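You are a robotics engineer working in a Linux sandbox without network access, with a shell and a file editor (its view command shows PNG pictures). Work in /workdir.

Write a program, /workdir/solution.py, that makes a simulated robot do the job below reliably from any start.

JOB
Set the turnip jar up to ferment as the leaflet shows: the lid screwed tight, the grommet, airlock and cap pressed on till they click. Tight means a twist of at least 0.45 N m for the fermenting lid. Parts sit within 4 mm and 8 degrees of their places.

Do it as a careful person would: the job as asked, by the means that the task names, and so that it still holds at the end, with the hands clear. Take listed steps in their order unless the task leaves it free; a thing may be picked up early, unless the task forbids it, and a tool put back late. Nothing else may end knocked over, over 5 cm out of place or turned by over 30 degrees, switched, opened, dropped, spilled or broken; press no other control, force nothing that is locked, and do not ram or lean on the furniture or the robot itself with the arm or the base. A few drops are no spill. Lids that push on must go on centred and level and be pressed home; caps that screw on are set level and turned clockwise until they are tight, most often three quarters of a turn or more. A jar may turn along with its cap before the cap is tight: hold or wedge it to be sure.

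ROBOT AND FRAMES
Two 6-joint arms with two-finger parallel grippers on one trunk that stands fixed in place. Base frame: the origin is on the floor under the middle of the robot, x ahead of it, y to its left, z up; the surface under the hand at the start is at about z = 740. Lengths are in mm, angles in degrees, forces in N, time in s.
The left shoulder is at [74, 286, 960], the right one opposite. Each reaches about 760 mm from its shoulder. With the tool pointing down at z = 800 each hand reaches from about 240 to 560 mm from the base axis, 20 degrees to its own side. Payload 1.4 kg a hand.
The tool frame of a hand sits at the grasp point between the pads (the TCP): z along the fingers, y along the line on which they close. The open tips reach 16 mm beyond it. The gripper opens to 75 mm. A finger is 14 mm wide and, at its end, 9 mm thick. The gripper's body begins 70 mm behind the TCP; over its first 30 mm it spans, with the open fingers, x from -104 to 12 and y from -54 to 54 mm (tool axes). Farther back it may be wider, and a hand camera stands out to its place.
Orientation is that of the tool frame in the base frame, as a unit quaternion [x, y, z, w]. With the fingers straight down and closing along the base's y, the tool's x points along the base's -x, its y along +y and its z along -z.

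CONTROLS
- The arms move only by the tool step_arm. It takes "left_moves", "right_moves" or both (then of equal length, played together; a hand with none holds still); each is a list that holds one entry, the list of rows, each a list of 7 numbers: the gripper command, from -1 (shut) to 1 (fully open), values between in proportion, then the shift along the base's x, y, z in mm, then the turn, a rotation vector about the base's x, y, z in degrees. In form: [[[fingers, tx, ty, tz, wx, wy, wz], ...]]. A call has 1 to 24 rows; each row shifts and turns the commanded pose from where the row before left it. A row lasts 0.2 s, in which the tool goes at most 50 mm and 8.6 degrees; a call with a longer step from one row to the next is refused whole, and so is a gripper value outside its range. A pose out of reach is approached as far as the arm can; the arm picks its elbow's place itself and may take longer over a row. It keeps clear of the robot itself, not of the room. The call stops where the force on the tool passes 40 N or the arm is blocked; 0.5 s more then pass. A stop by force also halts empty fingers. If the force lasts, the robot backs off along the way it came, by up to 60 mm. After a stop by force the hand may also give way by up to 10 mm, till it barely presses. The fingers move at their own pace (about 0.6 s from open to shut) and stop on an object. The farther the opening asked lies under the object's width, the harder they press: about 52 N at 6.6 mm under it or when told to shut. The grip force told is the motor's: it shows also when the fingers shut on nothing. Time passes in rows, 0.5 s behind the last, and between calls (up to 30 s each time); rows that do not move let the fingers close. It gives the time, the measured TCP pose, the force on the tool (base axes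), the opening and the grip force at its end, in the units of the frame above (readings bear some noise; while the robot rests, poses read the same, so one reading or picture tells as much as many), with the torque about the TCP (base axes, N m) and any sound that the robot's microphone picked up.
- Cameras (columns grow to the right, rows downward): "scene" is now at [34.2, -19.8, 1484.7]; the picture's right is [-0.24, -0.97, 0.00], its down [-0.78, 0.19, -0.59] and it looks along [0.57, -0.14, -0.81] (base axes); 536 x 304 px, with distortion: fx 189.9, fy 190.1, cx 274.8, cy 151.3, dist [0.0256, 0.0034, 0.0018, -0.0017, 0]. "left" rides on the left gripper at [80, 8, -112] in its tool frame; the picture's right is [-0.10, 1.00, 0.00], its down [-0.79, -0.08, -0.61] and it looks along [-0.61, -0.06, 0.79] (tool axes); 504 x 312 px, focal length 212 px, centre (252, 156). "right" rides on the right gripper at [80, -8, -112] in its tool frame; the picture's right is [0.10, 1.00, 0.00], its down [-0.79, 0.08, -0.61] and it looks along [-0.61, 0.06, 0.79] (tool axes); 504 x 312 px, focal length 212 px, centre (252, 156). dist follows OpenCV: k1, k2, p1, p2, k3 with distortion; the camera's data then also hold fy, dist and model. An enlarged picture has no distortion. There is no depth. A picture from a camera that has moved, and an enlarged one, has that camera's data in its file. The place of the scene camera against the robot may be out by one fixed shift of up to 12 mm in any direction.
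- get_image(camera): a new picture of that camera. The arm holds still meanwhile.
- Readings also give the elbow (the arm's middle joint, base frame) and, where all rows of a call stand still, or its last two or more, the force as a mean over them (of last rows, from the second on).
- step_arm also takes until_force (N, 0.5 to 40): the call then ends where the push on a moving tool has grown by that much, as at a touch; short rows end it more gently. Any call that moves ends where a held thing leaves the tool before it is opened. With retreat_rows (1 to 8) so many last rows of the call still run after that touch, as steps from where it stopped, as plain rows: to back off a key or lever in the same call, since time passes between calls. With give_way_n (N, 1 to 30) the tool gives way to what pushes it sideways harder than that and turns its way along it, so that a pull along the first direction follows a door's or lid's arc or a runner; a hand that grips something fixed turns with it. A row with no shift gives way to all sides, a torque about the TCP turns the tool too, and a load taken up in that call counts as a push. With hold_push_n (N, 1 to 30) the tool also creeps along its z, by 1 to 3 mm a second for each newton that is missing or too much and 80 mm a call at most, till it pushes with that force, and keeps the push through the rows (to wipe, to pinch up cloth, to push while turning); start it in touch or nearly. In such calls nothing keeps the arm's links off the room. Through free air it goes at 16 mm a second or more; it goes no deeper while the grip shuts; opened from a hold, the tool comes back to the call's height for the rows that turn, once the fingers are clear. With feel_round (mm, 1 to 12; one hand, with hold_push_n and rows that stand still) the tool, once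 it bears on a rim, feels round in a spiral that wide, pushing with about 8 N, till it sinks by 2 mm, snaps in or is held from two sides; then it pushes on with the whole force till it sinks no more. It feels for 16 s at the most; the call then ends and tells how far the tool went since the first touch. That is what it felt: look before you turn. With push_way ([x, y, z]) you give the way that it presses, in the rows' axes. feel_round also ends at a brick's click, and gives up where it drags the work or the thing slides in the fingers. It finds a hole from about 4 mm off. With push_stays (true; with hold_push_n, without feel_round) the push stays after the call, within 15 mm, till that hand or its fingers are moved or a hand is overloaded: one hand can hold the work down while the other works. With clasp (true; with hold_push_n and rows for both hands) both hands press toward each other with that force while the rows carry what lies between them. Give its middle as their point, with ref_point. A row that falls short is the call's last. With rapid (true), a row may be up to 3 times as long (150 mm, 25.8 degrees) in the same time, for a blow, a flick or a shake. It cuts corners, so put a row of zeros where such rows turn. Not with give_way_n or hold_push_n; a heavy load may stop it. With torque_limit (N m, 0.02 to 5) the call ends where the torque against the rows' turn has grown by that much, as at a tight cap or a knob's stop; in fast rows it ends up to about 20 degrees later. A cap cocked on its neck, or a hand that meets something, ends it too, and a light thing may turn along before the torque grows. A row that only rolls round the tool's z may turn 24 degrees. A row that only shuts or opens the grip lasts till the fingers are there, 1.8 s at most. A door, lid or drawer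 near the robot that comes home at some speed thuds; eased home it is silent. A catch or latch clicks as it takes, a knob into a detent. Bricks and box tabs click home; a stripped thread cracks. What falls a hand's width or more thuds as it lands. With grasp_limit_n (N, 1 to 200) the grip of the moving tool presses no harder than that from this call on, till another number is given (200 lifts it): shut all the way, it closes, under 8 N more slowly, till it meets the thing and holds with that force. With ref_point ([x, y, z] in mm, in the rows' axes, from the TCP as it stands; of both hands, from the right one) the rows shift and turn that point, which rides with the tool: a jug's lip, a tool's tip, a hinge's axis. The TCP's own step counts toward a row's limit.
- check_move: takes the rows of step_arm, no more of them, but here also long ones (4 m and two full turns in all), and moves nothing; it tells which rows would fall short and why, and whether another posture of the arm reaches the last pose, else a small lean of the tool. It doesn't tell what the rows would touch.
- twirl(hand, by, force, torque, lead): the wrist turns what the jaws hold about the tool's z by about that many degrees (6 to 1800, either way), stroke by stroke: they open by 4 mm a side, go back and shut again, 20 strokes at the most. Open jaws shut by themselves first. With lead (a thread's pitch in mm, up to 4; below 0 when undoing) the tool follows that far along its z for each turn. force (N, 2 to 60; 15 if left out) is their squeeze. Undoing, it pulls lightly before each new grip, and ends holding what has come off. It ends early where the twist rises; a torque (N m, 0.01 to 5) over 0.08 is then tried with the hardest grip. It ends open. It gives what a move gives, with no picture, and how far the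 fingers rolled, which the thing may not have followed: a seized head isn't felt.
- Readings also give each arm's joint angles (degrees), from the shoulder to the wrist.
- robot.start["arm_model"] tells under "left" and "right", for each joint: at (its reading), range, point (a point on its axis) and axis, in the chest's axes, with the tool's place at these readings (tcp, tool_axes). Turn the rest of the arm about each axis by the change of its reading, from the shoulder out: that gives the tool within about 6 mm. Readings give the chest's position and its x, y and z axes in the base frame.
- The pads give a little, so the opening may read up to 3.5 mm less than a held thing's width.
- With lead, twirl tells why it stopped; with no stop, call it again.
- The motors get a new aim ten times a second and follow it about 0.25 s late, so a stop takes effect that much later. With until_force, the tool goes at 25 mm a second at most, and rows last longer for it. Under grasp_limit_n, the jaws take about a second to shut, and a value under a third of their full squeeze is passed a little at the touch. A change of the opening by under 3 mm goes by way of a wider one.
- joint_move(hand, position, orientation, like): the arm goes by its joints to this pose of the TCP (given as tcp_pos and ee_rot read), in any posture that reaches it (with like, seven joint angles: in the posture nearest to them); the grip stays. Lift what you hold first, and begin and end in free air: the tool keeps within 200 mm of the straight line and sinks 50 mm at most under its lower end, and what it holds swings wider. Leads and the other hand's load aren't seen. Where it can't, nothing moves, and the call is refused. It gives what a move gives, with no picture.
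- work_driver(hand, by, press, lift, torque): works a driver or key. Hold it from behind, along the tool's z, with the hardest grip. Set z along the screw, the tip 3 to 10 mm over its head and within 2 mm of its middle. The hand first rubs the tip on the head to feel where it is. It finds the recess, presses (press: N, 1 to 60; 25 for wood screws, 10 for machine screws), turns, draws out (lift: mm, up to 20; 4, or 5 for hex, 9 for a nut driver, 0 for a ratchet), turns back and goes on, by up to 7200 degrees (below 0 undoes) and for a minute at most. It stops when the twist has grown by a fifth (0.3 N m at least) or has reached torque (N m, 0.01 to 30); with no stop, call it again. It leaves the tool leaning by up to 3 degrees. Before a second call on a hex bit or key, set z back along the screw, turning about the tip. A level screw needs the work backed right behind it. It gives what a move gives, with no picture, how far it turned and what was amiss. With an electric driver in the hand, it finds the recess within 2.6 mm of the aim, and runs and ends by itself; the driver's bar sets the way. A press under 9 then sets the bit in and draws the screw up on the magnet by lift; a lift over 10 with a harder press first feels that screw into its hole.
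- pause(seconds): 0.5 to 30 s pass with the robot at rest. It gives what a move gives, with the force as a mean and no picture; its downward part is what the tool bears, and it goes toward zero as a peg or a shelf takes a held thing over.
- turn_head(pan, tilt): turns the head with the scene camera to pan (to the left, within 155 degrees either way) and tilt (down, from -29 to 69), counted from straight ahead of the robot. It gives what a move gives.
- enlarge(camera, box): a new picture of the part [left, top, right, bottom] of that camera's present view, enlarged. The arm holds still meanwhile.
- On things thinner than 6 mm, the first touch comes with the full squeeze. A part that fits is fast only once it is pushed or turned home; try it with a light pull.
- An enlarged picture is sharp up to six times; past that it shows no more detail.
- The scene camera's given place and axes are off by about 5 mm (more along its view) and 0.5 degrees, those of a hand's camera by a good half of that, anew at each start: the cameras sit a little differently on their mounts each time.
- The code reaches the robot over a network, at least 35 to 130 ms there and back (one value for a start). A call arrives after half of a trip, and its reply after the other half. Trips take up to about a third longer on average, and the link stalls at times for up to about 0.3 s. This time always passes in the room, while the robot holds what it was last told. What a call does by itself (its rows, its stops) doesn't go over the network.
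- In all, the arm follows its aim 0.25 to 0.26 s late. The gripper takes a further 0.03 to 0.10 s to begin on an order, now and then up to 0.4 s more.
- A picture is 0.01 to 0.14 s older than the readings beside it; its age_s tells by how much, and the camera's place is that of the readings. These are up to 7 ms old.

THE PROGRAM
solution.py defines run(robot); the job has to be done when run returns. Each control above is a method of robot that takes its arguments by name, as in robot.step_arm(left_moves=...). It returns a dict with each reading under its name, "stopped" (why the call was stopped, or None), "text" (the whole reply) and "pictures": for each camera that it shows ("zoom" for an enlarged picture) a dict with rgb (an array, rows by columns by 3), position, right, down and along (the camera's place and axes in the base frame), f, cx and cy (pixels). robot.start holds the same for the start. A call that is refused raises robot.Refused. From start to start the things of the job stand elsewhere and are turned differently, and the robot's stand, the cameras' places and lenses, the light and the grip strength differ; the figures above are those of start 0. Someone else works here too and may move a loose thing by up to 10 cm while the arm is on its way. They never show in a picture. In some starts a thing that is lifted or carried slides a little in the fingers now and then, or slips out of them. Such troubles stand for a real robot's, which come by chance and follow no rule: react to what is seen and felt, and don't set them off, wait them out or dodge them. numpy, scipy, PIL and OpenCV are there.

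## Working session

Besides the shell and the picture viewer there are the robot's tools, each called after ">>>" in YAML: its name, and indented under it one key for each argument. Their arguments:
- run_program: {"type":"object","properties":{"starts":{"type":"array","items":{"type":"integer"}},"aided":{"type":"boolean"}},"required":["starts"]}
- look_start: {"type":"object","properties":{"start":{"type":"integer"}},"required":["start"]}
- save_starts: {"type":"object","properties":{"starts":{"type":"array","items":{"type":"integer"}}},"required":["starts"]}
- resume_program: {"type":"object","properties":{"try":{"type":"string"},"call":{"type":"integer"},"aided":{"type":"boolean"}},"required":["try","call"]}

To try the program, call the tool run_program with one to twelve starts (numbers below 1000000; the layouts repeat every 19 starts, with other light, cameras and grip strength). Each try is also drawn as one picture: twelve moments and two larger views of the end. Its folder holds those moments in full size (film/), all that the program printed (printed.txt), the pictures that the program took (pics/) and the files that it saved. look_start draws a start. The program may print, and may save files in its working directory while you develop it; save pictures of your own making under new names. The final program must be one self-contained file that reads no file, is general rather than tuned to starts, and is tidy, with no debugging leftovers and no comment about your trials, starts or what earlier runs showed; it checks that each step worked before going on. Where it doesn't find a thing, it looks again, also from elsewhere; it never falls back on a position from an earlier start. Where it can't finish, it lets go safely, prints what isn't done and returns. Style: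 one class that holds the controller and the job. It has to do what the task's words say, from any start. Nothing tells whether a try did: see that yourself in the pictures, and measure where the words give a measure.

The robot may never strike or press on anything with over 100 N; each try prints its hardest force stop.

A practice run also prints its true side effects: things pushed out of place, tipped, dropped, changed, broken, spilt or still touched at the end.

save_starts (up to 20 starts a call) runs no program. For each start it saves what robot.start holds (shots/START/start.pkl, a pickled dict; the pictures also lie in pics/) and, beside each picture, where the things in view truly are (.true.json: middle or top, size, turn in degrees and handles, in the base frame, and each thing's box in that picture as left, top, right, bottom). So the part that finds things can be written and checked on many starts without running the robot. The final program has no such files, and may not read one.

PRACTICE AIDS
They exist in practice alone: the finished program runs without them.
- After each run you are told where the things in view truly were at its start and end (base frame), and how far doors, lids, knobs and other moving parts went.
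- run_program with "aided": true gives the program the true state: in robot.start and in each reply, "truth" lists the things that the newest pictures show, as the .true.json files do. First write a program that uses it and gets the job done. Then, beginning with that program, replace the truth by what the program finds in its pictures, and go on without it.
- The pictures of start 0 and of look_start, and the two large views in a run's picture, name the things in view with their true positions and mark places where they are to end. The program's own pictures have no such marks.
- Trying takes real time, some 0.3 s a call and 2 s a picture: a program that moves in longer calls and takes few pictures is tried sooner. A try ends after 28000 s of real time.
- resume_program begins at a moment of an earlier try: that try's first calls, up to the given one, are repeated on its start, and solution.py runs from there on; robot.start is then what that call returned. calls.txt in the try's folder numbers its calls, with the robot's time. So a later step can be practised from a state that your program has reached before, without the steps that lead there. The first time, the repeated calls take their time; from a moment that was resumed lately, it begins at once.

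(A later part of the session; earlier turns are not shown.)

```bash
cd /workdir && cat src/52_job.py
```

```text
    # ------------------------------------------------------------ fetching a part

    def locate(self, name):
        """The loose part of this kind that is easiest to take."""
        if all(thing.name != name for thing in self.things):
            self.seek([name])
        found = [thing for thing in self.things if thing.name == name]
        if not found:
            raise RuntimeError(f'the {name} is not to be seen')
        if len(found) > 1:
            return min(found, key=lambda thing: self.grips(name, thing, thing).cost.min() - 100 * on_jar(thing))
        return found[0]

    def fetch(self, name):
        """Pick up a part of this kind. Returns the hand that holds it."""
        thing, near = self.locate(name), None
        for _ in range(6):
            if not thing.sure:
                hand = self.vantage(thing.at, lambda sight: 15 * abs(abs(sight @ thing.axis) - 0.8))
                thing, near = self.inspect(hand, thing), None
                continue
            plan = self.plan(thing, near)
            hand, rise = plan.hand, rise_over(name, thing, plan.hold)
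            at = tool_at(thing, plan.hold, plan.axes)
            if hand == near and norm(self.tool(hand).at - at) < rise + 75:
                self.pick(thing, plan)
                return hand
            self.park(OTHER[hand])
            self.open(hand, 75)
            ways = np.array([(rise + up) * UP - back * plan.axes[:, 2] for back, up in ((45, 5), (25, 20), (0, 8))])
            postures = inverse(hand, at + ways, plan.axes, self.cameras[hand].error)
            postures = postures[np.isfinite(strain(postures))]
            self.travel(hand, postures[np.argmax(np.minimum(self.room(hand, postures), 12))])
            thing, near = self.inspect(hand, thing), hand
        raise RuntimeError(f'no settled view of the {name}')

    def pick(self, thing, plan):
        name, hand, part = thing.name, plan.hand, PARTS[thing.name]
        axes, rise = plan.axes, rise_over(thing.name, thing, plan.hold)
        self.open(hand, part.width + 18)
        self.travel(hand, self.solve(hand, tool_at(thing, plan.hold, axes) + (rise + 6) * UP, axes))
        self.ease(hand, tool_at(thing, plan.hold, axes) + rise * UP, axes, 1.6)
        before = thing.axis
        if self.inspect(hand, thing, anew=False) is not thing:
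            raise RuntimeError(f'the {name} has moved')
        axes = turn(swing(before, thing.axis)) @ axes
        self.ease(hand, tool_at(thing, plan.hold, axes) + 5 * UP, axes)
        self.ease(hand, tool_at(thing, plan.hold, axes), axes, 2.0, free=False)
        self.grasp(hand, thing, part.width, plan.hold[1])
        self.forget(thing)
        self.shift(hand, (45 + on_jar(thing) * part.meet / 2) * UP, 0.4)
        self.check_load(hand)

    def grasp(self, hand, thing, width, aside=0.0, fixed=False):
        """Shut the fingers on a thing, which they centre between them. A fixed one is not to be lifted."""
        here = self.tool(hand)
        self.shut(hand, width)
        x, _, z = (thing.at - here.at) @ here.axes
        self.arms[hand].load = Data(name=thing.name, at=np.array([x, -aside, z]), axis=thing.axis @ here.axes,
                                    fixed=fixed)

    def holding(self, hand, goal, axes):
        """Place and axes, near these, of the tool that brings the part in its fingers to a pose."""
        load = self.arms[hand].load
        axes = turn(swing(axes @ load.axis, goal.axis)) @ axes
        return goal.at - axes @ load.at, axes

    def put_down(self, hand, goal, axes):
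        name = self.arms[hand].load.name
        at, axes = self.holding(hand, goal, axes)
        self.travel(hand, self.solve(hand, at + 30 * UP, axes))
        self.ease(hand, at + 8 * UP, axes)
        self.ease(hand, at - 1.5 * UP, axes, 2.0, free=False)
        thing = self.new_thing(name, self.load_pose(hand))
        thing.sure = True
        self.open(hand, PARTS[name].width + 16)
        self.things.append(thing)
        self.shift(hand, (rise_over(name, thing, (0, 0)) + 20) * UP, 0.3)

    # ------------------------------------------------------------ fitting a part

    def seat(self, name):
        """The pose that a part has in its place."""
        if name == 'weight':
            follower = self.fitted[0]
            return pose(follower.at + (14 * len(self.fitted) - 27) * follower.axis, follower.axis)
        under = self.under(name)
        return stacked([under.name, name], under)[1][1]

    def under(self, name):
        """What a part is lined up with."""
        place = {'weight': 0, 'grommet': 4, 'cup': 4, 'bell': 6, 'cap': 6}.get(name)
        return self.jar if place is None else self.fitted[place]

    def sight_jar(self, hand):
        """Find the jar anew, by the plainest thing that is fixed to it."""
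        mark = self.fitted[min(len(self.fitted) - 1, 4)] if len(self.fitted) > 3 else self.jar
        others = self.others(mark)
        for reach in (25.0, 120.0):
            view = self.look(hand, around(mark.name, mark, reach))
            if mark is self.jar:
                seen = find_jar(view, mark, reach, others=others)
            else:
                seen = fit(mark.name, search(mark.name, mark, view, reach)[0], [view], others, 7.0, 2.0, (20, 20, 3))
            if seen.score > 0.55 and seen.seen > 0.3:
                self.move_jar(seen.at - mark.at)
                return
        raise RuntimeError('the jar is not where it was seen')

    def refit(self, view, thing, others=()):
        """Bring the place of the jar, or of a part on it, up to date from a close picture."""
        loose = thing.name in ('follower', 'cup')
        seen, others = thing, [*self.others(thing), *others]
        for slack in (5.0, 2.0):
            seen = fit(thing.name, seen, [view], others, slack, 2.0 if loose else 0.7, (3.0, 3.0, 1.0))
        if seen.score < 0.4:
            return False
        if loose:
            thing.at, thing.axis = seen.at, seen.axis
        else:
            self.move_jar(seen.at - thing.at)
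        return True

    def check_seat(self, hand, under):
        """Look closely at what a part goes on."""
        if not self.refit(self.look(hand, around(under.name, under, 7.0)), under):
            raise RuntimeError(f'the {under.name} is not where it was seen')

    def bring_over(self, hand, axes, meet):
        """Hold the part just over its seat, lined up by the camera. Returns the tool's pose with the part home."""
        name = self.arms[hand].load.name
        at, axes = self.holding(hand, self.seat(name), axes)
        back = unit((axes[:, 0] - axes[:, 2]) * [1, 1, 0])
        ways = [(meet + 35) * UP + 35 * back + side * axes[:, 1] for side in (-85, 85, -50, 50)]
        postures = inverse(hand, at + ways, axes, self.cameras[hand].error)
        self.travel(hand, postures[np.argmin(strain(postures) + [0, 0, 3, 3])])
        self.sight_jar(hand)
        at, axes = self.holding(hand, self.seat(name), axes)
        self.travel(hand, self.solve(hand, at + (meet + 20) * UP, axes))
        for _ in range(3):
            self.ease(hand, at + (meet + 9) * UP, axes, 2.0)
            self.check_load(hand)
            self.check_seat(hand, self.under(name))
            at, axes = self.holding(hand, self.seat(name), axes)
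            if norm((self.tool(hand).at - at)[:2]) < 4 and self.height_over(hand, at) > meet + 1:
                return at, axes
        raise RuntimeError(f'the {name} does not line up')

    def pushing(self, hand, postures, forces):
        """What to tell the arm, so that the part in its fingers pushes down with these forces in these postures."""
        error, point = self.cameras[hand].error, self.arms[hand].load.at
        return np.array([q + lean_on(hand, q, error, point, -force * UP) for q, force in zip(postures, forces)])

    def lean(self, hand, at, axes, before, force, radius=0.0, rows=4):
        """Change the tool's downward push at this pose, and feel round in a spiral."""
        rising = int(abs(force - before) / 3) + 1
        forces = np.append(np.linspace(before, force, rising + 1)[1:], np.full(rows, force))
        shares = np.append(np.zeros(rising), np.arange(1, rows + 1) / rows)
        spiral = [radius * min(2 * share, 1, 8 * (1 - share)) * level(900 * share) for share in shares]
        path = self.pushing(hand, self.solve(hand, at + np.array(spiral), axes), forces)
        self.play(hand, self.tremble(hand, path, 2, 1.1), bearing=True)

    def height_over(self, hand, at):
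        return float(self.tool(hand).at[2] - at[2])

    def enter(self, hand, at, axes, meet):
        """Feel the part into the mouth of its seat. Tells whether it has sunk in."""
        self.ease(hand, at + (meet + 4) * UP, axes, 2.0, within=1.5)
        self.play(hand, self.tremble(hand, self.line(hand, at + max(meet - 9, 0) * UP, axes, 1.5), 3))
        for radius in (2.5, 4.5):
            height = self.height_over(hand, at)
            if height < meet - 5:
                break
            self.lean(hand, at + (height - 1) * UP, axes, 1.5, 3.0, radius, 18)
        return self.height_over(hand, at) < meet - 5

    def clicked(self):
        return 'snap' in self.heard or 'click' in self.heard

    def press(self, hand, at, axes, most):
        """Press the part down ever harder, till it clicks or the force is reached."""
        before = 0.0
        for force in np.append(np.arange(3.0, most, 3.0), most):
            self.lean(hand, at, axes, before, force)
            before = force
            if self.clicked():
                break
        self.lean(hand, at + (self.height_over(hand, at) + 0.35 * before) * UP, axes, before, 0.0, rows=1)

    def press_home(self, hand, at, axes):
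        """Press the part till it clicks; failing that, with the fingers higher up, where they cannot be in the way."""
        load = self.arms[hand].load
        self.press(hand, at, axes, CLICK)
        pad = (PAD - load.at) @ load.axis + SHAPES[load.name].height / 2
        higher = PARTS[load.name].levels[0] + 2 - pad
        if not self.clicked() and self.height_over(hand, at) < max(higher, 0) + 5:
            part = Data(name=load.name, at=self.seat(load.name).at, axis=UP)
            self.open(hand, PARTS[load.name].width + 10)
            self.ease(hand, at + (higher + 2) * UP, axes, 2.0, within=1.5)
            self.grasp(hand, part, PARTS[load.name].width, fixed=True)
            self.press(hand, at + (higher + 2) * UP, axes, CLICK)

    def insert(self, hand, axes):
        """Put the part that a hand holds in its place, let go of it, and see that it sits there."""
        load = self.arms[hand].load
        name, part = load.name, PARTS[load.name]
        lower = 14 * (len(self.fitted) - 1) if name == 'weight' else 0
        meet, stop, self.heard = part.meet - lower, part.stop - lower, ''
        at, axes = self.bring_over(hand, axes, meet)
        if name == 'bell':
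            stop = max(stop, self.fitted[6].at[2] + SHAPES['cup'].height / 2 + TIP + 5 - (at + axes @ PAD)[2])
            self.ease(hand, at + (meet + 4) * UP, axes, 2.0, within=1.5)
        elif not self.enter(hand, at, axes, meet) and name in ('follower', 'weight', 'lid', 'cup'):
            raise RuntimeError(f'the {name} does not go in')
        load.fixed = True
        if name == 'weight':
            at[:2] += (self.jar.at - self.seat(name).at)[:2]
        if part.press == CLICK:
            self.press_home(hand, at, axes)
        elif part.press:
            self.play(hand, self.tremble(hand, self.line(hand, at + stop * UP, axes, 2.5), 5))
            self.press(hand, at + stop * UP, axes, part.press)
        else:
            self.ease(hand, at + stop * UP, axes, 2.5, within=1.2)
        self.open(hand, part.width + (3.5 if name == 'weight' else 14))
        if name == 'weight':
            self.open(hand, part.width - 18)
        self.shift(hand, (meet - stop + 35) * UP, 0.3)
        self.confirm(hand, name, meet)

    def confirm(self, hand, name, meet):
        """Count a part as fitted, unless it is seen to stand too high or askew, or has not clicked."""
        part, under, seat = PARTS[name], self.under(name), self.seat(name)
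        view = self.look(hand, np.vstack([around(name, seat, 12.0), around(name, pose(seat.at + meet * UP), 4.0)]))
        self.refit(view, under, [(name, seat)])
        seat = self.seat(name)
        seat.at = seat.at + (name == 'lid') * part.stop * UP
        seen, high = (fit(name, pose(seat.at + up * UP), [view], self.others(), 7.0, 6.0, (5.0, 5.0, 8.0))
                      for up in (0, 0.75 * meet))
        seen = high if high.score > max(seen.score + 0.1, 0.6) else seen
        amiss = seen.score > 0.6 and (seen.at[2] - seat.at[2] > part.play or angle(seen.axis, UP) > 1.5 * part.play)
        if not self.clicked() if part.press == CLICK else amiss:
            self.things.append(self.new_thing(name, seen))
            raise RuntimeError(f'the {name} has not gone home')
        self.fitted.append(Data(name=name, at=seen.at if name == 'follower' and seen.score > 0.5 else seat.at, axis=UP))

    def centre_follower(self):
        """The follower slides about in the jar: take it by its stem and bring it to the middle."""
        follower = self.fitted[0]
        for _ in range(3):
            hand = self.vantage(follower.at + 20 * UP, lambda sight: 10 * (1 + sight[:, 2]), (190.0, 230.0))
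            self.sight_jar(hand)
            view = self.look(hand, around('follower', follower, 16.0))
            if not (self.refit(view, self.jar) and self.refit(view, follower)):
                raise RuntimeError('the follower is not to be seen in the jar')
            if norm((follower.at - self.jar.at)[:2]) < 2.2:
                break
            grips = self.grips('follower', pose(follower.at), fitting=True)
            h, k = np.unravel_index(grips.cost[:, 0].argmin(), grips.cost[:, 0].shape)
            hand, grip = list(SIDES)[h], ((21.0, 0.0), grips.heading[h, 0, k], TILTS[k])
            self.park(OTHER[hand])
            self.open(hand, 30)
            at, axes = grip_on(pose(follower.at), *grip)
            self.travel(hand, self.solve(hand, at + 40 * UP, axes))
            self.ease(hand, at + 22 * UP, axes, 2.0)
            self.check_seat(hand, self.jar)
            self.check_seat(hand, follower)
            self.ease(hand, *grip_on(pose(follower.at), *grip), 2.5, within=2.0)
            self.grasp(hand, follower, PARTS['follower'].width, fixed=True)
            follower.at[:2] = self.jar.at[:2]
            self.ease(hand, *self.holding(hand, pose(follower.at), axes), 1.0, within=0.8)
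            self.open(hand, 30)
            self.shift(hand, 45 * UP, 0.3)
        self.centred = True

    # ------------------------------------------------------------ screwing the lid on

    def stroke_range(self, hand):
        """The cost of a hand's turning the lid, its tilt, and the heading from which and how far it can turn it."""
        lid = self.fitted[4]
        costs = self.grips('lid', pose(lid.at), lid, fitting=True).all[list(SIDES).index(hand), 0]
        usable = np.isfinite(costs) & (costs < costs.min() + 1.5) & (TILTS[:, None] > 10)
        k = np.argmax(usable.sum(1) - np.minimum(costs.min(1), 99))
        first = last = costs[k].argmin()
        while usable[k, (first + 1) % len(HEADINGS)] and first - last < 10:
            first += 1
        while usable[k, last - 1] and first - last < 11:
            last -= 1
        return Data(cost=costs[k].min() + 60 / (first - last) if first > last else np.inf, tilt=TILTS[k],
                    first=10.0 * first - 180, span=10.0 * (first - last))

    def stroke(self, hand, way, degrees, force, step, enough):
        """Grip the lid's knob and turn it clockwise, pushing down, till the twist is enough.

        Returns how far it has turned, and the twist after each step.
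        """
        if not np.isfinite(way.cost):
            raise RuntimeError(f'the {hand} hand cannot turn the lid')
        lid, hold = self.fitted[4], holds('lid')[0]
        self.open(hand, 72)
        at, axes = grip_on(pose(lid.at), hold, way.first, way.tilt)
        self.travel(hand, self.solve(hand, at + 30 * UP, axes))
        self.ease(hand, at + 16 * UP, axes, 2.0)
        view = self.look(hand, around('lid', lid, 10.0))
        seen = fit('lid', lid, [view], (), 8.0, 2.0, (8.0, 8.0, 4.0))
        seen = fit('lid', seen, [view], (), 2.0, 2.0, 3.0)
        if seen.score < 0.45:
            raise RuntimeError('the lid is not where it was seen')
        self.move_jar((seen.at - lid.at) * [1, 1, 0])
        lid.at = seen.at
        self.ease(hand, *grip_on(pose(lid.at), hold, way.first, way.tilt), 2.0, free=False)
        self.grasp(hand, lid, PARTS['lid'].width, fixed=True)
        here = self.tool(hand)
        swung = lambda by: (lid.at + about(2, -by) @ (here.at - lid.at), about(2, -by) @ here.axes)
        self.lean(hand, *swung(0), 0.0, force, rows=1)
        turned, twists = 0.0, [0.0]
        while turned < degrees and twists[-1] < enough(twists):
            angles = np.linspace(turned, min(turned + step(twists[-1]), degrees), int(step(twists[-1]) / 5) + 2)[1:]
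            postures = [self.solve(hand, *swung(by)) for by in angles]
            self.play(hand, self.pushing(hand, postures, [force] * len(angles)), bearing=True)
            turned = angles[-1]
            twists.append(self.now[hand + '_moment'][2])
        turned = -turn_of(self.tool(hand).axes @ here.axes.T)[2]
        self.lean(hand, *swung(turned), force, 0.0, rows=1)
        self.open(hand, 72)
        self.shift(hand, 35 * UP, 0.5)
        return turned, twists[1:]

    def run_down(self):
        """Turn the lid down its thread till it is snug. The push on the lid keeps the jar from turning so far."""
        ways = {hand: self.stroke_range(hand) for hand in SIDES}
        hand = min(SIDES, key=lambda hand: ways[hand].cost + self.arms[hand].parked)
        self.park(OTHER[hand])
        running = []
        snug = lambda twists: SNUG + (np.median(running + twists[1:-1]) if len(running + twists) > 2 else SNUG)
        while self.to_run_down > 0:
            degrees = min(ways[hand].span, self.to_run_down + 10)
            turned, twists = self.stroke(hand, ways[hand], degrees, 20.0, lambda twist: 25.0, snug)
            self.to_run_down = 0 if twists[-1] >= snug([0.0] + twists) else self.to_run_down - max(turned, 10)
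            running += twists

    def handle_grip(self, heading, aslant, tilt):
        axes = tool(heading + 180 + aslant, tilt)
        return self.jar.at + 86 * level(heading) - axes @ (PAD - [0, 0, 6]), axes

    def plan_hold(self):
        """Which hand is to hold the jar's handle, how, and how far the jar must be turned for it first."""
        options = []
        slants, tilts = (each.ravel() for each in np.meshgrid(np.arange(-40, 41, 10.0), np.arange(40, 71, 10.0)))
        loose = np.vstack([[0, 0, 0], *(ring_points(thing.name, thing) for thing in self.things)])
        for by in range(0, 360, 10):
            heading = self.handle - by
            if by and distance_to([handle_block(self.jar, heading - 15)], loose).min() < 5:
                break
            for hand, side in SIDES.items():
                error, (at, axes) = self.cameras[hand].error, self.handle_grip(heading, slants, tilts)
                postures, backed = (inverse(hand, at - back * axes[..., 2], axes, error) for back in (0, 45))
                cost = (strain(postures) + strain(backed)) / 2 + (slants / 30) ** 2 + (by > 0) * (2 + by / 60)
                cost[abs(wrap(side * (heading + slants) - 110)) > 50] = np.inf
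                for k in np.flatnonzero(np.isfinite(cost)):
                    room = clearances(forward(hand, np.array([postures[k], backed[k]]), error), hand_balls(44),
                                      self.obstacles(hand, 'handle')).min()
                    if room > 6:
                        options.append(Data(cost=cost[k] + 3 * ramp(room, 18, 4) ** 2, hand=hand, by=by,
                                            aslant=slants[k], tilt=tilts[k]))
        if not options:
            raise RuntimeError('no hand can hold the jar')
        return min(options, key=lambda option: option.cost)

    def hold_handle(self, hold):
        hand = hold.hand
        self.open(hand, 44)
        at, axes = self.handle_grip(self.handle, hold.aslant, hold.tilt)
        self.travel(hand, self.solve(hand, at - 45 * axes[:, 2], axes))
        self.ease(hand, at, axes, free=False)
        self.shut(hand, 13.0)

    def tighten(self):
        """Twist the lid tight while the other hand holds the jar by its handle."""
        hold = self.plan_hold()
        hand = OTHER[hold.hand]
        if hold.by:
            way = self.stroke_range(hand)
            self.handle -= self.stroke(hand, way, min(hold.by + 5, way.span), 3.0, lambda twist: 50.0,
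                                       lambda twists: TIGHT)[0]
            return
        self.hold_handle(hold)
        way = self.stroke_range(hand)
        for _ in range(4):
            twists = self.stroke(hand, way, min(way.span, 60), 16.0, lambda twist: 8.0 if twist < 0.3 else 4.0,
                                 lambda twists: TIGHT)[1]
            self.tight = twists[-1] >= TIGHT
            if self.tight:
                break
        self.open(hold.hand, 44)
        self.shift(hold.hand, -50 * self.tool(hold.hand).axes[:, 2], 0.4)

    # ------------------------------------------------------------ the job

    def prepare(self):
        """Map the table and get to know both arms."""
        self.call('turn_head', pan=0, tilt=60)
        for hand in SIDES:
            self.park(hand)
        self.snap('scene')
        self.survey()
        for hand in SIDES:
            if hand not in self.calibrated:
                self.calibrate(hand)
                self.park(hand)
        self.seek(PARTS)

    def step(self, after_trouble):
        """Do the next thing that is to be done."""
        done = len(self.fitted)
        if len(self.calibrated) < 2:
            return self.prepare()
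        if after_trouble:
            self.survey()
        if done == 3 and not self.centred:
            return self.centre_follower()
        if done == 5 and self.to_run_down > 0:
            return self.run_down()
        if not after_trouble:
            self.survey()
        if done == 5 and not self.tight:
            return self.tighten()
        hand = next((hand for hand in SIDES if self.arms[hand].load), None) or self.fetch(ORDER[done])
        plan = self.plan_onward(hand)
        if plan.stopover:
            return self.put_down(hand, plan.stopover, plan.axes_there)
        return self.insert(hand, plan.axes_there)

    def draw_back(self):
        """After a trouble: stop pushing, let go of all but a part that is being carried, and lift the hands."""
        for hand, arm in self.arms.items():
            if not arm.parked:
                self.play(hand, self.tremble(hand, self.joints(hand)[None], 4), bearing=True)
                arm.aim = self.joints(hand)
                if not arm.load or arm.load.fixed or self.gap(hand) < PARTS[arm.load.name].width - 6:
                    self.open(hand, max(arm.gap, self.gap(hand) + (3.5 if 52 < self.gap(hand) < 56 else 14)))
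                self.shift(hand, 50 * UP, 0.3)

    def give_up(self):
        """Put down what is held, and take the hands away."""
        self.draw_back()
        for hand, arm in self.arms.items():
            if arm.load:
                name, axes = arm.load.name, self.tool(hand).axes
                spot = min(self.free_spots(name, None), key=lambda spot: norm(spot - self.tool(hand).at))
                axes = tool(heading_of(spot - [60, 300 * SIDES[hand], 0]), 20)
                goal = pose(spot, axes @ arm.load.axis)
                goal.at[2] += spot[2] - ring_points(name, goal)[:, 2].min()
                self.put_down(hand, goal, axes)
            self.park(hand)

    def attempt(self, action, *arguments):
        """Tells whether an action went through."""
        try:
            action(*arguments)
        except (RuntimeError, ValueError, IndexError, cv2.error, self.robot.Refused) as trouble:
            print('Trouble:', trouble)
            return False
        return True

    def work(self):
        troubles, went_well = 0, True
        for _ in range(80):
            done = len(self.fitted)
            if done == len(ORDER) or troubles == 8:
                break
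            went_well = self.attempt(self.step, not went_well)
            troubles = 0 if len(self.fitted) > done else troubles + (not went_well)
            if not went_well:
                self.attempt(self.draw_back)
        self.attempt(self.give_up)
        undone = ORDER[len(self.fitted):] + ['tightening the lid'] * (not self.tight)
        print('Not done: ' + ', '.join(undone) if undone else 'The jar is set up.')


def run(robot):
    Fermenter(robot).work()
```

```bash
cd /workdir && cat src/95_dev.py; cat build.sh; cat rv.py; cat tr.py; cat ev.py
```

```text
# ================================================================ DEV HARNESS (not in final)
import pickle, time, traceback, zlib, base64, builtins
np.set_printoptions(precision=1, suppress=True, linewidth=200)
LOG, VIEWS, TROUBLES = [], [], []
DEV = Data(bot=None, n=0, t0=time.process_time(), last=None, out=None, fits=[])
def short(t): return t['name'].split()[0] if 'board' in t['name'] else t['name'].split()[-1]
def true_of(name, at):
    c = [t for t in (DEV.bot.now.get('truth') or []) if short(t) == name]
    if not c: return None
    t = min(c, key=lambda t: norm(at - t['centre']))
    return Data(at=np.array(t['centre']) + (21.5 * level(t['yaw']) if name == 'jar' else 0), tilt=t['tilt'], yaw=t['yaw'])
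def say(*a): builtins.print(f"[{DEV.n}]", *a, file=DEV.out, flush=True)
def print(*a):
    say('>>', *a); TROUBLES.append(f"{DEV.n}:" + ' '.join(map(str, a)).replace('Trouble: ', '').replace('the ', '')[:60])
def versus(name, at):
    t = true_of(name, at.at)
    return f'{at.at} T{angle(at.axis, UP):.1f}' + (f' err{at.at - t.at} T{t.tilt} y{t.yaw:.0f}' if t else '')
def wrap_method(name, after, before=None):
    old = getattr(Fermenter, name)
    def new(self, *a, **k):
        if before: before(self, *a, **k)
        try:
            r = old(self, *a, **k)
        except Exception as e:
            if not getattr(e, 'told', 0):
                e.told = 1; say('RAISE', name, repr(e)[:150], sc())
                if not isinstance(e, RuntimeError): say(traceback.format_exc()[-700:])
            raise
        after(self, r, *a, **k); return r
    setattr(Fermenter, name, new)
def a_call(self, r, control, **k):
    DEV.n += 1
    slim = dict(r, pictures={c: {a: b for a, b in p.items() if a != 'rgb'} for c, p in r.get('pictures', {}).items()})
    LOG.append((control, k, slim))
    if r.get('stopped'): say('STOPPED', r['stopped'][:150])
    if r.get('heard'): say('HEARD', r['heard'])
wrap_method('call', a_call)
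def a_look(self, v, name, *a, **k):
    v.n = DEV.n; DEV.fits = []
    VIEWS.append(dict(n=DEV.n, camera=name, eye=v.eye, axes=v.axes, colour=self.cameras[name].colour, hidden=zlib.compress(np.uint8(v.hidden).tobytes()), fits=[]))
wrap_method('look', a_look)
_fit = fit
def fit(names, start, views, others=(), *a, **k):
    r = _fit(names, start, views, others, *a, **k); DEV.last = (names, r, views[0], others); DEV.fits.append(r)
    if VIEWS and getattr(views[0], 'n', -1) == VIEWS[-1]['n']:
        VIEWS[-1]['fits'].append((names, pose(start.at, start.axis), [(n, pose(o.at, o.axis)) for n, o in others], a, r))
    return r
_hollow = hollowness
def hollowness(bell, view, end):
    r = _hollow(bell, view, end); say('hollow %.2f' % r, 'end', end, 'at %.0f' % angle(view.eye - bell.at, end)); return r
def sc(f=None): f = f or (DEV.last and DEV.last[1]); return 'sc%.2f/%.2f' % (f.score, f.seen) if f else ''
def yaws(self): return [(short(x), x['centre'][2], x['yaw']) for x in self.now.get('truth') or [] if short(x) in ('lid', 'jar')]
def checkpoint(self, *a):
    state = {k: v for k, v in vars(self).items() if k not in ('robot', 'now')}
    pickle.dump(state, open(f'state_{DEV.n:03d}.pkl', 'wb'))
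    say('--- step', len(self.fitted), ORDER[len(self.fitted)], '%.0fs' % self.now['time_s'], 'cpu%.0f' % (time.process_time() - DEV.t0))
def listing(s): return ' '.join(t.name[:3] + ('' if t.axis[2] > .9 else '_T%.0f' % angle(t.axis, UP)) for t in s.things)
wrap_method('step', lambda *a: None, checkpoint)
wrap_method('survey', lambda s, r: say('survey', listing(s), 'jar', s.jar.at, s.handle))
wrap_method('seek', lambda s, r, n: say('seek', listing(s)))
wrap_method('calibrate', lambda s, r, h: say('calib', h, s.cameras[h].error[:9], s.cameras[h].shift, s.arms[h].friction * 10, len(s.sightings)))
wrap_method('inspect', lambda s, r, h, t, **k: say('inspect', t.name, sc(), versus(t.name, r)))
def a_load(s, r, h):
    l = s.arms[h].load
    say('load', sc(max(DEV.fits, key=lambda f: f.evidence)), 'n%d gap' % len(DEV.fits), s.gap(h), l.at, 'phi%.0f' % heading_of(-l.axis[[2, 0]]), versus(l.name, s.load_pose(h)))
wrap_method('check_load', a_load)
wrap_method('refit', lambda s, r, v, t, *a: say('refit', t.name, sc(), versus(t.name, DEV.last[1]), (t.at - s.jar.at)[:2] if t.name == 'follower' else ''))
wrap_method('sight_jar', lambda s, r, h: say('sight', DEV.last[0], sc(), versus(DEV.last[0], DEV.last[1])))
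def hd(axes): return heading_of(-axes[:, 0] + axes[:, 2])
def plan_text(r): return f'{r.hand} {np.array(r.hold)} tilt{r.tilt:.0f} cost{r.cost:.1f} to hd{hd(r.axes_there):.0f} ' + (f'STOPOVER {r.stopover.at} {r.stopover.axis}' if r.stopover else '')
wrap_method('pick', lambda *a: None, lambda s, t, r: say('pick', t.name, 'hd%.0f' % hd(r.axes), plan_text(r)))
wrap_method('plan_onward', lambda s, r, h: say('onward', plan_text(r)))
wrap_method('vantage', lambda s, r, *a: say('vantage', r, s.tool(r).at))
wrap_method('enter', lambda s, r, h, at, axes, meet: say('enter', r, s.tool(h).at - at, meet))
def a_lean(s, r, h, at, axes, before, force, radius=0.0, rows=4):
    if rows > 1: say('  lean', force, radius or '', s.tool(h).at - at, s.now[h + '_force'], versus(s.arms[h].load.name, s.load_pose(h)))
wrap_method('lean', a_lean)
def b_confirm(s, h, name, meet): DEV.seat = name
def a_confirm(s, r, h, name, meet):
    f, g = DEV.fits[-2:]; p = s.fitted.pop(); seat = s.seat(name); s.fitted.append(p)
    say('confirm', name, sc(f), 'off', f.at - seat.at, versus(name, f), 'high', sc(g), g.at - seat.at)
wrap_method('confirm', a_confirm)
wrap_method('stroke', lambda s, r, h, way, *a: say('stroke', h, 'first%.0f span%.0f tilt%.0f' % (way.first, way.span, way.tilt), 'turned%.0f' % r[0], r[1], yaws(s)))
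wrap_method('plan_hold', lambda s, r: say('hold', {k: (v if k == 'hand' else round(float(v), 1)) for k, v in vars(r).items()}))
wrap_method('hold_handle', lambda s, r, h: say('handle gap', s.gap(h.hand), yaws(s)))
wrap_method('attempt', lambda *a: None)
RESUME = None
def run(robot):
    DEV.out = open('dev.txt', 'w')
    DEV.bot = b = Fermenter(robot)
    if RESUME:
        DEV.n = RESUME[0]
        vars(b).update(pickle.loads(zlib.decompress(base64.b64decode(RESUME[1]))))
        for h in SIDES:
            b.play(h, b.tremble(h, b.arms[h].aim[None])); off = b.joints(h) - b.arms[h].aim
            if abs(off).max() > 1: say('RESYNC', h, off)
            b.arms[h].aim = b.joints(h)
    try:
        globals().get('experiment', Fermenter.work)(b)
    except Exception:
        builtins.print(traceback.format_exc()[-900:])
    finally:
        say('END cpu%.0f' % (time.process_time() - DEV.t0))
        builtins.print(' | '.join(TROUBLES)[-400:])
        pickle.dump(dict(log=LOG, views=VIEWS, first=RESUME[0] if RESUME else 0), open('log.pkl', 'wb'))
#!/bin/bash
# build.sh | build.sh final | build.sh resume runs/X/state_N.pkl [experiment.py]
cd /workdir; cat src/[0-8]*.py > solution.py
if [ "$1" != final ]; then
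  cat src/95_dev.py >> solution.py
  if [ "$1" = resume ]; then
    python - "$2" >> solution.py <<'P'
import sys, zlib, base64, re
print('RESUME =', (int(re.findall(r'state_(\d+)', sys.argv[1])[0]), base64.b64encode(zlib.compress(open(sys.argv[1], 'rb').read())).decode()))
P
    [ -n "$3" ] && cat "$3" >> solution.py
  elif [ -n "$1" ]; then cat "$1" >> solution.py
  fi
fi
python -c "import ast;ast.parse(open('solution.py').read())"; wc -l solution.py
"""Offline access to the views of a run: L=load('011'); v=view(L,n); show(L,[n,..],'tmp/a.png')"""
import glob, pickle, zlib, json, sys
import numpy as np, cv2
for f in sorted(glob.glob('/workdir/src/[1-4]*.py')): exec(open(f).read())
np.set_printoptions(precision=1, suppress=True, linewidth=200)
def load(run):
    d = glob.glob(f'/workdir/runs/{run}*')[0]
    L = pickle.load(open(d + '/log.pkl', 'rb')); L['dir'] = d
    return L
def j_age(L, f): return dict(L['files'])[f].get('age_s', 0)
def picture(L, n):
    c, k, r = L['log'][n - 1 - L['first']]
    name = 'zoom' if c == 'enlarge' else k['camera']
    p = dict(r['pictures'][name])
    if 'files' not in L: L['files'] = [(f[:-5], json.load(open(f))) for f in sorted(glob.glob(L['dir'] + '/pics/*.json'))]
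    same = [f for f, j in L['files'] if f.endswith(name) and abs(j['cx'] - p['cx']) < 0.11 and abs(j['cy'] - p['cy']) < 0.11 and abs(j['f'] - p['f']) < 0.11 and norm(np.array(j['position']) - p['position']) < 0.2]
    f = min(same, key=lambda f: abs(j_age(L, f) - p.get('age_s', 0)) * 1000 + abs(int(f.split('/')[-1][:3]) - n) * 0.01)
    p['rgb'] = cv2.imread(f + '.png')[..., ::-1].copy()
    return p
def entry(L, n): return [v for v in L['views'] if v['n'] == n][0]
def view(L, n):
    e = entry(L, n); p = picture(L, n)
    v = make_view(p, e['colour']); v.eye, v.axes, v.raw = e['eye'], e['axes'], p['rgb']
    v.hidden = np.frombuffer(zlib.decompress(e['hidden']), np.uint8).reshape(v.hidden.shape).astype(np.float32)
    v.fits = e['fits']
    return v
def draw(v, items, others=(), gain=1.3):
    im = np.clip(v.raw[..., ::-1] * gain, 0, 255).astype(np.uint8).copy()
    for (names, at), col in zip(items, [(0, 255, 0), (0, 255, 255), (255, 0, 255), (255, 255, 0)] * 3):
        names = [names] if isinstance(names, str) else names
        mem = stacked(names, at)
        for n, m in mem:
            for x, y in edges_in_view(n, m, v, [*others, *(o for o in mem if o[1] is not m)]).pixels: cv2.circle(im, (int(round(x)), int(round(y))), 1, col, -1)
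    return im
def sheet(ims, out='/workdir/tmp/a.png', cols=3, scale=1.0):
    h, w = max(i.shape[0] for i in ims), max(i.shape[1] for i in ims)
    ims = [np.pad(i, ((0, h - i.shape[0]), (0, w - i.shape[1]), (0, 0))) for i in ims]
    ims += [np.zeros_like(ims[0])] * (-len(ims) % cols)
    im = np.vstack([np.hstack(ims[k:k + cols]) for k in range(0, len(ims), cols)])
    cv2.imwrite(out, cv2.resize(im, None, fx=scale, fy=scale, interpolation=cv2.INTER_AREA))
def show(L, ns, cols=3, scale=None):
    ims = []
    for n in ns:
        try:
            v = view(L, n)
            last = {}
            for names, start, others, a, r in v.fits: last[str(names)] = (names, r, others)
            im = draw(v, [(a, b) for a, b, _ in last.values()], list(last.values())[-1][2] if last else ())
            txt = ' '.join('%s %.2f' % (a, b.score) for a, b, _ in last.values())
        except IndexError:
            im, txt = picture(L, n)['rgb'][..., ::-1].copy(), ''
        cv2.putText(im, f'{n} {txt}', (4, 16), 0, 0.55, (255, 255, 255), 2); ims.append(im)
    sheet(ims, cols=min(cols, len(ims)), scale=scale or min(1, 1400 / (ims[0].shape[1] * min(cols, len(ims)))))
if __name__ == '__main__':
    show(load(sys.argv[1]), [int(a) for a in sys.argv[2:]])
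import sys
from rv import *
L=load(sys.argv[1]); a,b=int(sys.argv[2]),int(sys.argv[3]); h=sys.argv[4] if len(sys.argv)>4 else None
for n in range(a,b+1):
    if not 0<=n-1-L['first']<len(L['log']): continue
    c,k,r=L['log'][n-1-L['first']]
    if c not in('step_arm','pause'): continue
    for hand in SIDES:
        if hand+'_moves' in k or hand==h:
            rows=np.array(k[hand+'_moves'][0]) if hand+'_moves' in k else np.zeros((0,7))
            tt=[(t['name'].split()[-1][:3],t['centre'],t['tilt'],t['yaw']) for t in r.get('truth') or [] if any(w in t['name'] for w in sys.argv[5:])]
            print(n,hand[0],len(rows),rows[:,1:4].sum(0),'pos',r[hand+'_tcp_pos'],'F',r[hand+'_force'],'M',r[hand+'_moment'],'gap',r[hand+'_finger_gap'],(r['stopped'] or '')[:60],*tt)
"""python ev.py RUN name... : where things were relative to the jar's axis, whenever that changes"""
import sys
from rv import *
L=load(sys.argv[1]); last=None; jar=None; cur={}
for i,(c,k,r) in enumerate(L['log']):
    T=r.get('truth') or []
    for t in T:
        if 'turnip' in t['name']: jar=np.array(t['centre'])+21.5*level(t['yaw'])-[0,0,75]
    if jar is None: continue
    now=[(t['name'].split()[-1][:3],tuple(np.round(np.array(t['centre'])-jar).astype(int).tolist()),t['tilt']) for t in T if any(w in t['name'] for w in sys.argv[2:]) and norm((t['centre']-jar)[:2])<15]
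    if now and now!=last: print(i+1+L['first'],c[:4],[h[0] for h in SIDES if h+'_moves' in k],jar[:2],*now); last=now
```

```bash
cd /workdir && for s in 2 4 9; do echo "=== $s"; grep -v '  lean' runs/023_start$s/dev.txt | cut -c1-190 | head -70; done
```

```text
=== 2
[0] --- step 0 follower 0s cpu0
[12] survey fol wei gas lid gro cup bel cap jar [481.6   5.  820.9] 97.0
[26] calib left [-0.2  0.   0.   0.2 -0.2  2.3  1.6  1.   0.8] [ 2.6  0.3 -1.2] [ 4.2 14.5 12.  11.2  9.5  8.3] 11
[42] calib right [-0.1 -0.1 -0.1 -0.8 -1.8  0.3 -5.8 -3.9  1.6] [ 2.5  0.7 -7.5] [ 4.6 14.4 10.8 11.   8.6  8.8] 14
[44] vantage right [554.2 -92.2 893. ]
[47] vantage left [539.9 122.5 862.2]
[48] seek fol wei gas lid gro cup bel cap wei
[48] --- step 0 follower 76s cpu21
[57] survey fol wei wei gas lid gro cup bel cap jar [470.1   6.9 815. ] 95.0
[59] inspect follower sc0.93/1.00 [416.5 324.3 772.2] T0.0 err[-0.5  0.3  0.2] T0 y-174
[59] pick follower hd0 left [13.  0.] tilt30 cost-1.5 to hd-30 
[63] inspect follower sc0.91/1.00 [416.6 325.  772.4] T0.0 err[-0.4  1.   0.4] T0 y-174
[68] load sc0.93/0.84 n1 gap 10.3 [ 6.8  0.1 17.9] phi29 [409.9 324.5 808.1] T0.4 err[-1.1  1.5  1.1] T1 y-174
[68] onward left [13.  0.] tilt30 cost0.4 to hd-30 
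[70] sight jar sc0.79/0.59 [470.    5.6 815.6] T0.6 err[ 0.7 -1.1  0.6] T0 y-81
[73] load sc0.90/0.84 n1 gap 10.3 [ 6.1  0.5 18.6] phi28 [471.9   6.5 920.5] T0.3 err[1.9 0.5 3.5] T2 y156
[74] refit jar sc0.76/0.45 [471.4   6.  817.1] T0.6 err[ 2.  -0.8  2.1] T0 y-81 
[76] enter True [-0.1 -0.1 43.4] 52.0
[82] refit jar sc0.89/0.55 [471.5   5.9 817.8] T0.5 err[ 2.2 -0.9  2.8] T0 y-81 
[82] confirm follower sc0.90/0.87 off [-1.1 -0.8  1.6] [470.4   5.1 866.4] T1.4 err[ 1.4 -0.9  4.4] T0 y157 high sc0.06/1.00 [-0.7 -0.9 38.4]
[82] --- step 1 weight 144s cpu33
[91] survey wei wei gas lid gro cup bel cap jar [471.5   5.9 817.8] 96.0
[93] RAISE inspect RuntimeError('the weight is not where it was seen') sc0.43/1.00
[93] >> Trouble: the weight is not where it was seen
[95] --- step 1 weight 166s cpu41
[104] survey wei wei gas lid gro cup bel cap jar [471.5   5.9 817.8] 95.0
[106] RAISE inspect RuntimeError('the weight is not where it was seen') sc0.44/1.00
[106] >> Trouble: the weight is not where it was seen
[108] --- step 1 weight 190s cpu51
[117] survey wei gas lid gro cup bel cap jar [471.5   5.9 817.8] 95.0
[119] inspect weight sc0.58/1.00 [581.8 -11.1 747.4] T0.0 err[-2.2 10.9  0.4] T0 y154
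[119] RAISE step RuntimeError('no way to bring the weight to the jar') sc0.58/1.00
[119] >> Trouble: no way to bring the weight to the jar
[121] --- step 1 weight 212s cpu60
[130] survey wei gas lid gro cup bel cap jar [471.5   5.9 817.8] 95.0
[130] RAISE step RuntimeError('no way to bring the weight to the jar') sc0.90/1.00
[130] >> Trouble: no way to bring the weight to the jar
[130] --- step 1 weight 216s cpu67
[138] survey wei gas lid gro cup bel cap jar [471.5   5.9 817.8] 95.0
[138] RAISE step RuntimeError('no way to bring the weight to the jar') sc0.89/1.00
[138] >> Trouble: no way to bring the weight to the jar
[138] --- step 1 weight 216s cpu72
[146] survey wei gas lid gro cup bel cap jar [471.5   5.9 817.8] 95.0
[146] RAISE step RuntimeError('no way to bring the weight to the jar') sc0.89/1.00
[146] >> Trouble: no way to bring the weight to the jar
[146] --- step 1 weight 216s cpu77
[154] survey wei gas lid gro cup bel cap jar [471.5   5.9 817.8] 95.0
[154] RAISE step RuntimeError('no way to bring the weight to the jar') sc0.89/1.00
[154] >> Trouble: no way to bring the weight to the jar
[154] --- step 1 weight 216s cpu93
[162] survey wei gas lid gro cup bel cap jar [471.5   5.9 817.8] 95.0
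[162] RAISE step RuntimeError('no way to bring the weight to the jar') sc0.89/1.00
[162] >> Trouble: no way to bring the weight to the jar
[162] >> Not done: weight, weight, gasket, lid, grommet, cup, bell, cap, tightening the lid
[162] END cpu97
=== 4
[0] --- step 0 follower 0s cpu0
[12] survey fol wei wei gas lid gro cup bel_T31 cap jar [563.2 -70.9 818.3] 27.0
[31] calib left [ 0.1  0.   0.3  3.1  0.1 -0.8 12.5 -7.6 -2.3] [ 1.2  1.8 -2. ] [ 4.1 15.1 10.9 10.6  9.2  8.5] 16
[52] calib right [ -0.1  -0.5   0.2   2.5  -0.6   2.9   7.1 -13.9  -2.4] [ 1.2 -1.1 -1.2] [ 4.1 14.1 10.5 10.6  8.3  9.8] 24
[53] seek fol wei wei gas lid gro cup bel_T31 cap
[53] --- step 0 follower 77s cpu28
[61] survey fol wei wei gas lid gro cup bel_T31 cap jar [558.7 -81.5 815. ] 27.0
[63] inspect follower sc0.90/1.00 [422.2   1.9 768.5] T8.1 err[-1.8 -3.1  0.5] T7 y157
[63] pick follower hd41 right [13.  0.] tilt35 cost-1.4 to hd20 
[67] inspect follower sc0.85/1.00 [422.8   2.1 769.2] T8.1 err[-1.2 -2.9  1.2] T7 y157
[72] load sc0.90/0.88 n1 gap 10.6 [11.5  0.4 21.4] phi36 [416.4  -2.7 796. ] T7.2 err[ 0.4 -3.7  3. ] T6 y157
[72] onward right [13.  0.] tilt35 cost0.3 to hd20 
[74] sight jar sc0.85/0.41 [560.3 -83.2 813.3] T0.3 err[-0.9 -9.8 -1.7] T0 y-151
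[77] load sc0.88/0.88 n1 gap 10.6 [11.3  0.3 21.5] phi35 [560.6 -83.8 921.8] T0.2 err[-2.4 -8.8  0.8] T1 y136
[78] refit jar sc0.71/0.35 [559.1 -80.4 814.7] T0.4 err[-2.1 -7.  -0.3] T0 y-151 
[80] enter True [-1.5 -0.4 39.7] 52.0
[86] refit jar sc0.79/0.43 [559.2 -81.2 815.1] T0.5 err[-2.  -7.7  0.1] T0 y-151 
[86] confirm follower sc0.93/0.63 off [-0.  2.  2.] [559.2 -79.1 864.1] T1.1 err[-3.8 -9.1  2.1] T0 y137 high sc0.04/0.87 [ 0.1  1.8 39. ]
[86] --- step 1 weight 140s cpu37
[95] survey wei wei gas lid gro cup bel_T31 cap jar [559.2 -81.2 815.1] 27.0
[98] inspect weight sc0.61/1.00 [478.4 102.7 754.8] T0.0 err[-3.6 -2.3 -0.2] T0 y101
[98] pick weight hd50 right [0.5 0. ] tilt30 cost-0.8 to hd30 
[102] RAISE inspect RuntimeError('the weight is not where it was seen') sc0.44/1.00
[102] >> Trouble: the weight is not where it was seen
[105] --- step 1 weight 180s cpu53
[114] survey wei wei gas lid gro cup bel_T31 cap jar [559.2 -81.2 815.1] 27.0
[116] RAISE inspect RuntimeError('the weight is not where it was seen') sc0.44/1.00
[116] >> Trouble: the weight is not where it was seen
[118] --- step 1 weight 202s cpu59
[127] survey wei gas lid gro cup bel_T31 cap jar [559.2 -81.2 815.1] 27.0
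[129] inspect weight sc0.57/1.00 [469.4 288.7 748.8] T15.3 err[-1.6 -1.3 -4.2] T15 y128
[129] pick weight hd69 left [0.5 0. ] tilt45 cost0.9 to hd-40 
[133] RAISE inspect RuntimeError('the weight is not where it was seen') sc0.35/1.00
[133] >> Trouble: the weight is not where it was seen
[136] --- step 1 weight 232s cpu66
[145] survey wei gas lid gro cup bel_T31 cap jar [559.2 -81.2 815.1] 27.0
[147] inspect weight sc0.55/1.00 [469.4 288.2 748.6] T15.2 err[-1.6 -1.8 -4.4] T15 y128
[147] pick weight hd69 left [0.5 0. ] tilt45 cost0.8 to hd-40 
[151] RAISE inspect RuntimeError('the weight is not where it was seen') sc0.37/1.00
[151] >> Trouble: the weight is not where it was seen
[154] --- step 1 weight 267s cpu80
[163] survey gas lid gro cup bel_T31 cap jar [559.2 -81.2 815.1] 27.0
[164] vantage right [ 607.8 -185.5  900.7]
[165] vantage right [ 607.8 -185.5  900.7]
[167] vantage right [ 445.4 -101.8  874.3]
[169] vantage right [ 549.8 -169.7  897.8]
[172] vantage left [439.1  91.6 871.8]
[173] seek gas lid gro cup bel_T31 cap wei wei_T62
[175] inspect weight sc0.63/1.00 [481.8 100.2 755. ] T0.0 err[-0.2 -4.8 -0. ] T0 y101
[175] pick weight hd-40 left [0.5 0. ] tilt45 cost-0.2 to hd-40 
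[179] inspect weight sc0.47/1.00 [480.9 101.4 754.8] T0.0 err[-1.1 -3.6 -0.2] T0 y101
[184] RAISE check_load RuntimeError('the weight is not to be seen in the fingers') sc0.39/0.49
[184] >> Trouble: the weight is not to be seen in the fingers
[186] --- step 1 weight 330s cpu93
[195] survey wei_T62 gas lid gro cup bel_T31 cap jar [559.2 -81.2 815.1] 27.0
[195] onward left [0.5 0. ] tilt45 cost0.5 to hd-40 
[198] sight jar sc0.71/0.57 [559.3 -80.1 816.7] T1.0 err[-1.9 -6.7  1.7] T0 y-151
[201] RAISE check_load RuntimeError('the weight is not to be seen in the fingers') sc0.40/0.41
[201] >> Trouble: the weight is not to be seen in the fingers
[203] --- step 1 weight 363s cpu102
[213] survey wei_T62 gas lid gro cup bel_T31 cap jar [559.3 -80.1 816.7] 27.0
[213] onward left [0.5 0. ] tilt45 cost0.5 to hd-40 
[216] sight jar sc0.75/0.57 [559.1 -79.8 816.6] T1.0 err[-2.1 -6.4  1.6] T0 y-151
[219] RAISE check_load RuntimeError('the weight is not to be seen in the fingers') sc0.39/0.62
[219] >> Trouble: the weight is not to be seen in the fingers
[221] --- step 1 weight 396s cpu110
[231] survey wei_T62 gas lid gro cup bel_T31 cap jar [559.1 -79.8 816.6] 27.0
[231] onward left [0.5 0. ] tilt45 cost0.5 to hd-40 
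[234] sight jar sc0.70/0.58 [558.7 -79.9 816.7] T1.0 err[-2.5 -6.5  1.7] T0 y-151
[237] RAISE check_load RuntimeError('the weight is not to be seen in the fingers') sc0.31/0.83
=== 9
[0] --- step 0 follower 0s cpu0
[12] survey fol wei wei gas lid gro_T163 cup_T180 cap jar [435.2   9.9 817.4] 90.0
[27] calib left [ 0.2  0.   0.1  1.1 -0.8 -1.6  6.  -1.2 -0.2] [-4.   0.8  4.3] [ 4.5 15.8 12.4 11.   8.3  8.3] 11
[41] calib right [ 0.  -0.2 -0.3 -2.8 -0.8  0.1 -8.2 -9.7 -0.3] [-0.8 -2.4  0.1] [ 4.9 14.7 13.9 12.6  9.6  7.9] 12
[43] vantage right [503.9 -99.5 861. ]
[44] seek fol wei wei gas lid gro_T163 cup_T180 cap bel
[44] --- step 0 follower 69s cpu21
[53] survey fol wei wei gas lid gro_T163 cup_T180 bel cap jar [437.4  14.2 815. ] 91.0
[55] inspect follower sc0.94/0.93 [523.5 345.7 772.6] T1.1 err[ 2.5 -4.3  0.6] T0 y-7
[55] pick follower hd-0 left [13.  0.] tilt30 cost-1.5 to hd-40 
[59] inspect follower sc0.93/1.00 [523.2 346.8 773.3] T1.4 err[ 2.2 -3.2  1.3] T0 y-7
[64] load sc0.90/0.85 n1 gap 10.0 [ 9.3  0.3 20.2] phi30 [516.3 346.2 801.5] T0.9 err[ 2.3 -1.8  2.5] T2 y-8
[64] onward left [13.  0.] tilt30 cost0.1 to hd-40 
[66] sight jar sc0.77/0.65 [432.2   7.8 818.6] T1.2 err[-1.2 -8.7  3.6] T0 y-89
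[69] load sc0.89/0.87 n1 gap 10.6 [ 8.9  0.  20.7] phi30 [435.1   8.7 928.6] T0.7 err[-1.9 -5.3  3.6] T2 y-48
[70] refit jar sc0.64/0.32 [431.3   9.3 817.3] T0.8 err[-2.  -7.2  2.3] T0 y-89 
[72] enter True [ 0.2  0.5 43.9] 52.0
[78] refit jar sc0.84/0.47 [431.5   8.7 817.9] T1.1 err[-1.8 -7.8  2.9] T0 y-89 
[78] confirm follower sc0.98/0.77 off [-1.2 -0.6  1.7] [430.3   8.  866.7] T2.0 err[-2.7 -7.   4.7] T0 y-48 high sc0.08/1.00 [-0.7  0.1 34.8]
[78] --- step 1 weight 135s cpu31
[87] survey wei wei gas lid gro_T163 cup_T180 bel cap jar [431.5   8.7 817.9] 90.0
[89] RAISE inspect RuntimeError('the weight is not where it was seen') sc0.38/1.00
[89] >> Trouble: the weight is not where it was seen
[91] --- step 1 weight 157s cpu40
[100] survey wei wei gas lid gro_T163 cup_T180 bel cap jar [431.5   8.7 817.9] 90.0
[102] RAISE inspect RuntimeError('the weight is not where it was seen') sc0.40/1.00
[102] >> Trouble: the weight is not where it was seen
[104] --- step 1 weight 180s cpu50
[113] survey wei gas lid gro_T163 cup_T180 bel cap jar [431.5   8.7 817.9] 90.0
[116] inspect weight sc0.48/1.00 [270.1 321.2 746.8] T6.5 err[ 2.1 -0.8 -0.2] T0 y-108
[116] pick weight hd39 left [0.5 0. ] tilt15 cost1.5 to hd-40 
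[120] RAISE inspect RuntimeError('the weight is not where it was seen') sc0.41/1.00
[120] >> Trouble: the weight is not where it was seen
[123] --- step 1 weight 208s cpu58
[132] survey wei gas lid gro_T163 cup_T180 bel cap jar [431.5   8.7 817.9] 89.0
[134] inspect weight sc0.65/1.00 [269.  319.4 746.2] T1.1 err[ 1.  -2.6 -0.8] T0 y-108
[134] pick weight hd-40 left [0.5 0. ] tilt10 cost1.9 to hd-40 
[138] inspect weight sc0.62/1.00 [269.1 318.5 744.7] T1.0 err[ 1.1 -3.5 -2.3] T0 y-108
[143] load sc0.72/0.84 n6 gap 52.1 [ 9.9 -0.8 13.4] phi11 [258.  321.2 774.5] T3.8 err[ 2.  -2.8 -1.5] T4 y-106
[143] onward left [0.5 0. ] tilt10 cost1.1 to hd-40 
[146] sight jar sc0.78/0.88 [432.2  10.5 815.7] T1.1 err[-1.2 -6.   0.7] T0 y-89
[149] load sc0.73/0.92 n1 gap 52.1 [10.5 -0.4 12.6] phi12 [433.    9.1 898.8] T0.4 err[ 0.  -4.9  1.8] T1 y-106
[150] refit follower sc0.92/0.51 [432.    9.9 865.6] T1.7 err[-1.  -5.1  3.6] T0 y-48 [-0.2 -0.5]
[152] load sc0.73/0.92 n1 gap 52.1 [10.4 -0.3 12.3] phi12 [430.   10.5 898.9] T1.0 err[ 1.  -4.5  1.9] T0 y-106
[153] refit follower sc0.95/0.51 [432.6  10.6 866.2] T1.8 err[-0.4 -4.4  4.2] T0 y-48 [0.4 0.2]
[155] load sc0.75/0.92 n1 gap 52.1 [10.3 -0.2 12.2] phi12 [433.9  10.3 909.5] T1.9 err[ 0.9 -4.7  2.5] T1 y-106
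[156] refit follower sc0.94/0.60 [432.2   9.6 866.4] T1.7 err[-0.8 -5.4  4.4] T0 y-48 [-0.  -0.8]
[160] enter False [-1.   1.3 40.9] 45.0
[160] RAISE step RuntimeError('the weight does not go in') sc0.94/0.60
[160] >> Trouble: the weight does not go in
[162] --- step 1 weight 283s cpu67
[171] survey gas lid gro_T163 cup_T180 bel cap jar [432.2  10.5 815.7] 90.0
[171] onward left [0.5 0. ] tilt10 cost1.3 to hd-41 
[173] sight jar sc0.74/0.82 [433.7   9.4 816.5] T1.1 err[ 0.3 -7.1  1.5] T0 y-89
[176] load sc0.78/0.92 n1 gap 52.0 [10.4 -0.7 12.3] phi12 [434.8   7.8 908.3] T1.6 err[-0.2 -6.2  2.3] T1 y-106
[177] refit follower sc0.93/0.61 [431.3   8.6 866.2] T1.7 err[-1.7 -6.4  4.2] T0 y-48 [-2.4 -0.9]
[181] enter False [ 1.  -0.9 42. ] 45.0
[181] RAISE step RuntimeError('the weight does not go in') sc0.93/0.61
[181] >> Trouble: the weight does not go in
[183] --- step 1 weight 335s cpu82
[192] survey gas lid gro_T163 cup_T180 bel cap jar [433.7   9.4 816.5] 90.0
[192] onward left [0.5 0. ] tilt10 cost1.3 to hd-41 
[194] sight jar sc0.69/0.79 [433.6   9.6 816.5] T1.1 err[ 0.2 -6.9  1.5] T0 y-89
[197] load sc0.76/0.92 n1 gap 52.0 [10.8 -0.5 12.2] phi12 [430.6   9.  908.5] T1.6 err[-0.4 -5.   1.5] T1 y-106
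[198] refit follower sc0.95/0.56 [431.7   9.4 865.8] T1.7 err[-1.3 -5.6  3.8] T0 y-48 [-1.9 -0.2]
[202] enter False [-1.8  0.5 41. ] 45.0
[202] RAISE step RuntimeError('the weight does not go in') sc0.95/0.56
[202] >> Trouble: the weight does not go in
[204] --- step 1 weight 380s cpu90
[213] survey gas lid gro_T163 cup_T180 bel cap jar [433.6   9.6 816.5] 90.0
```

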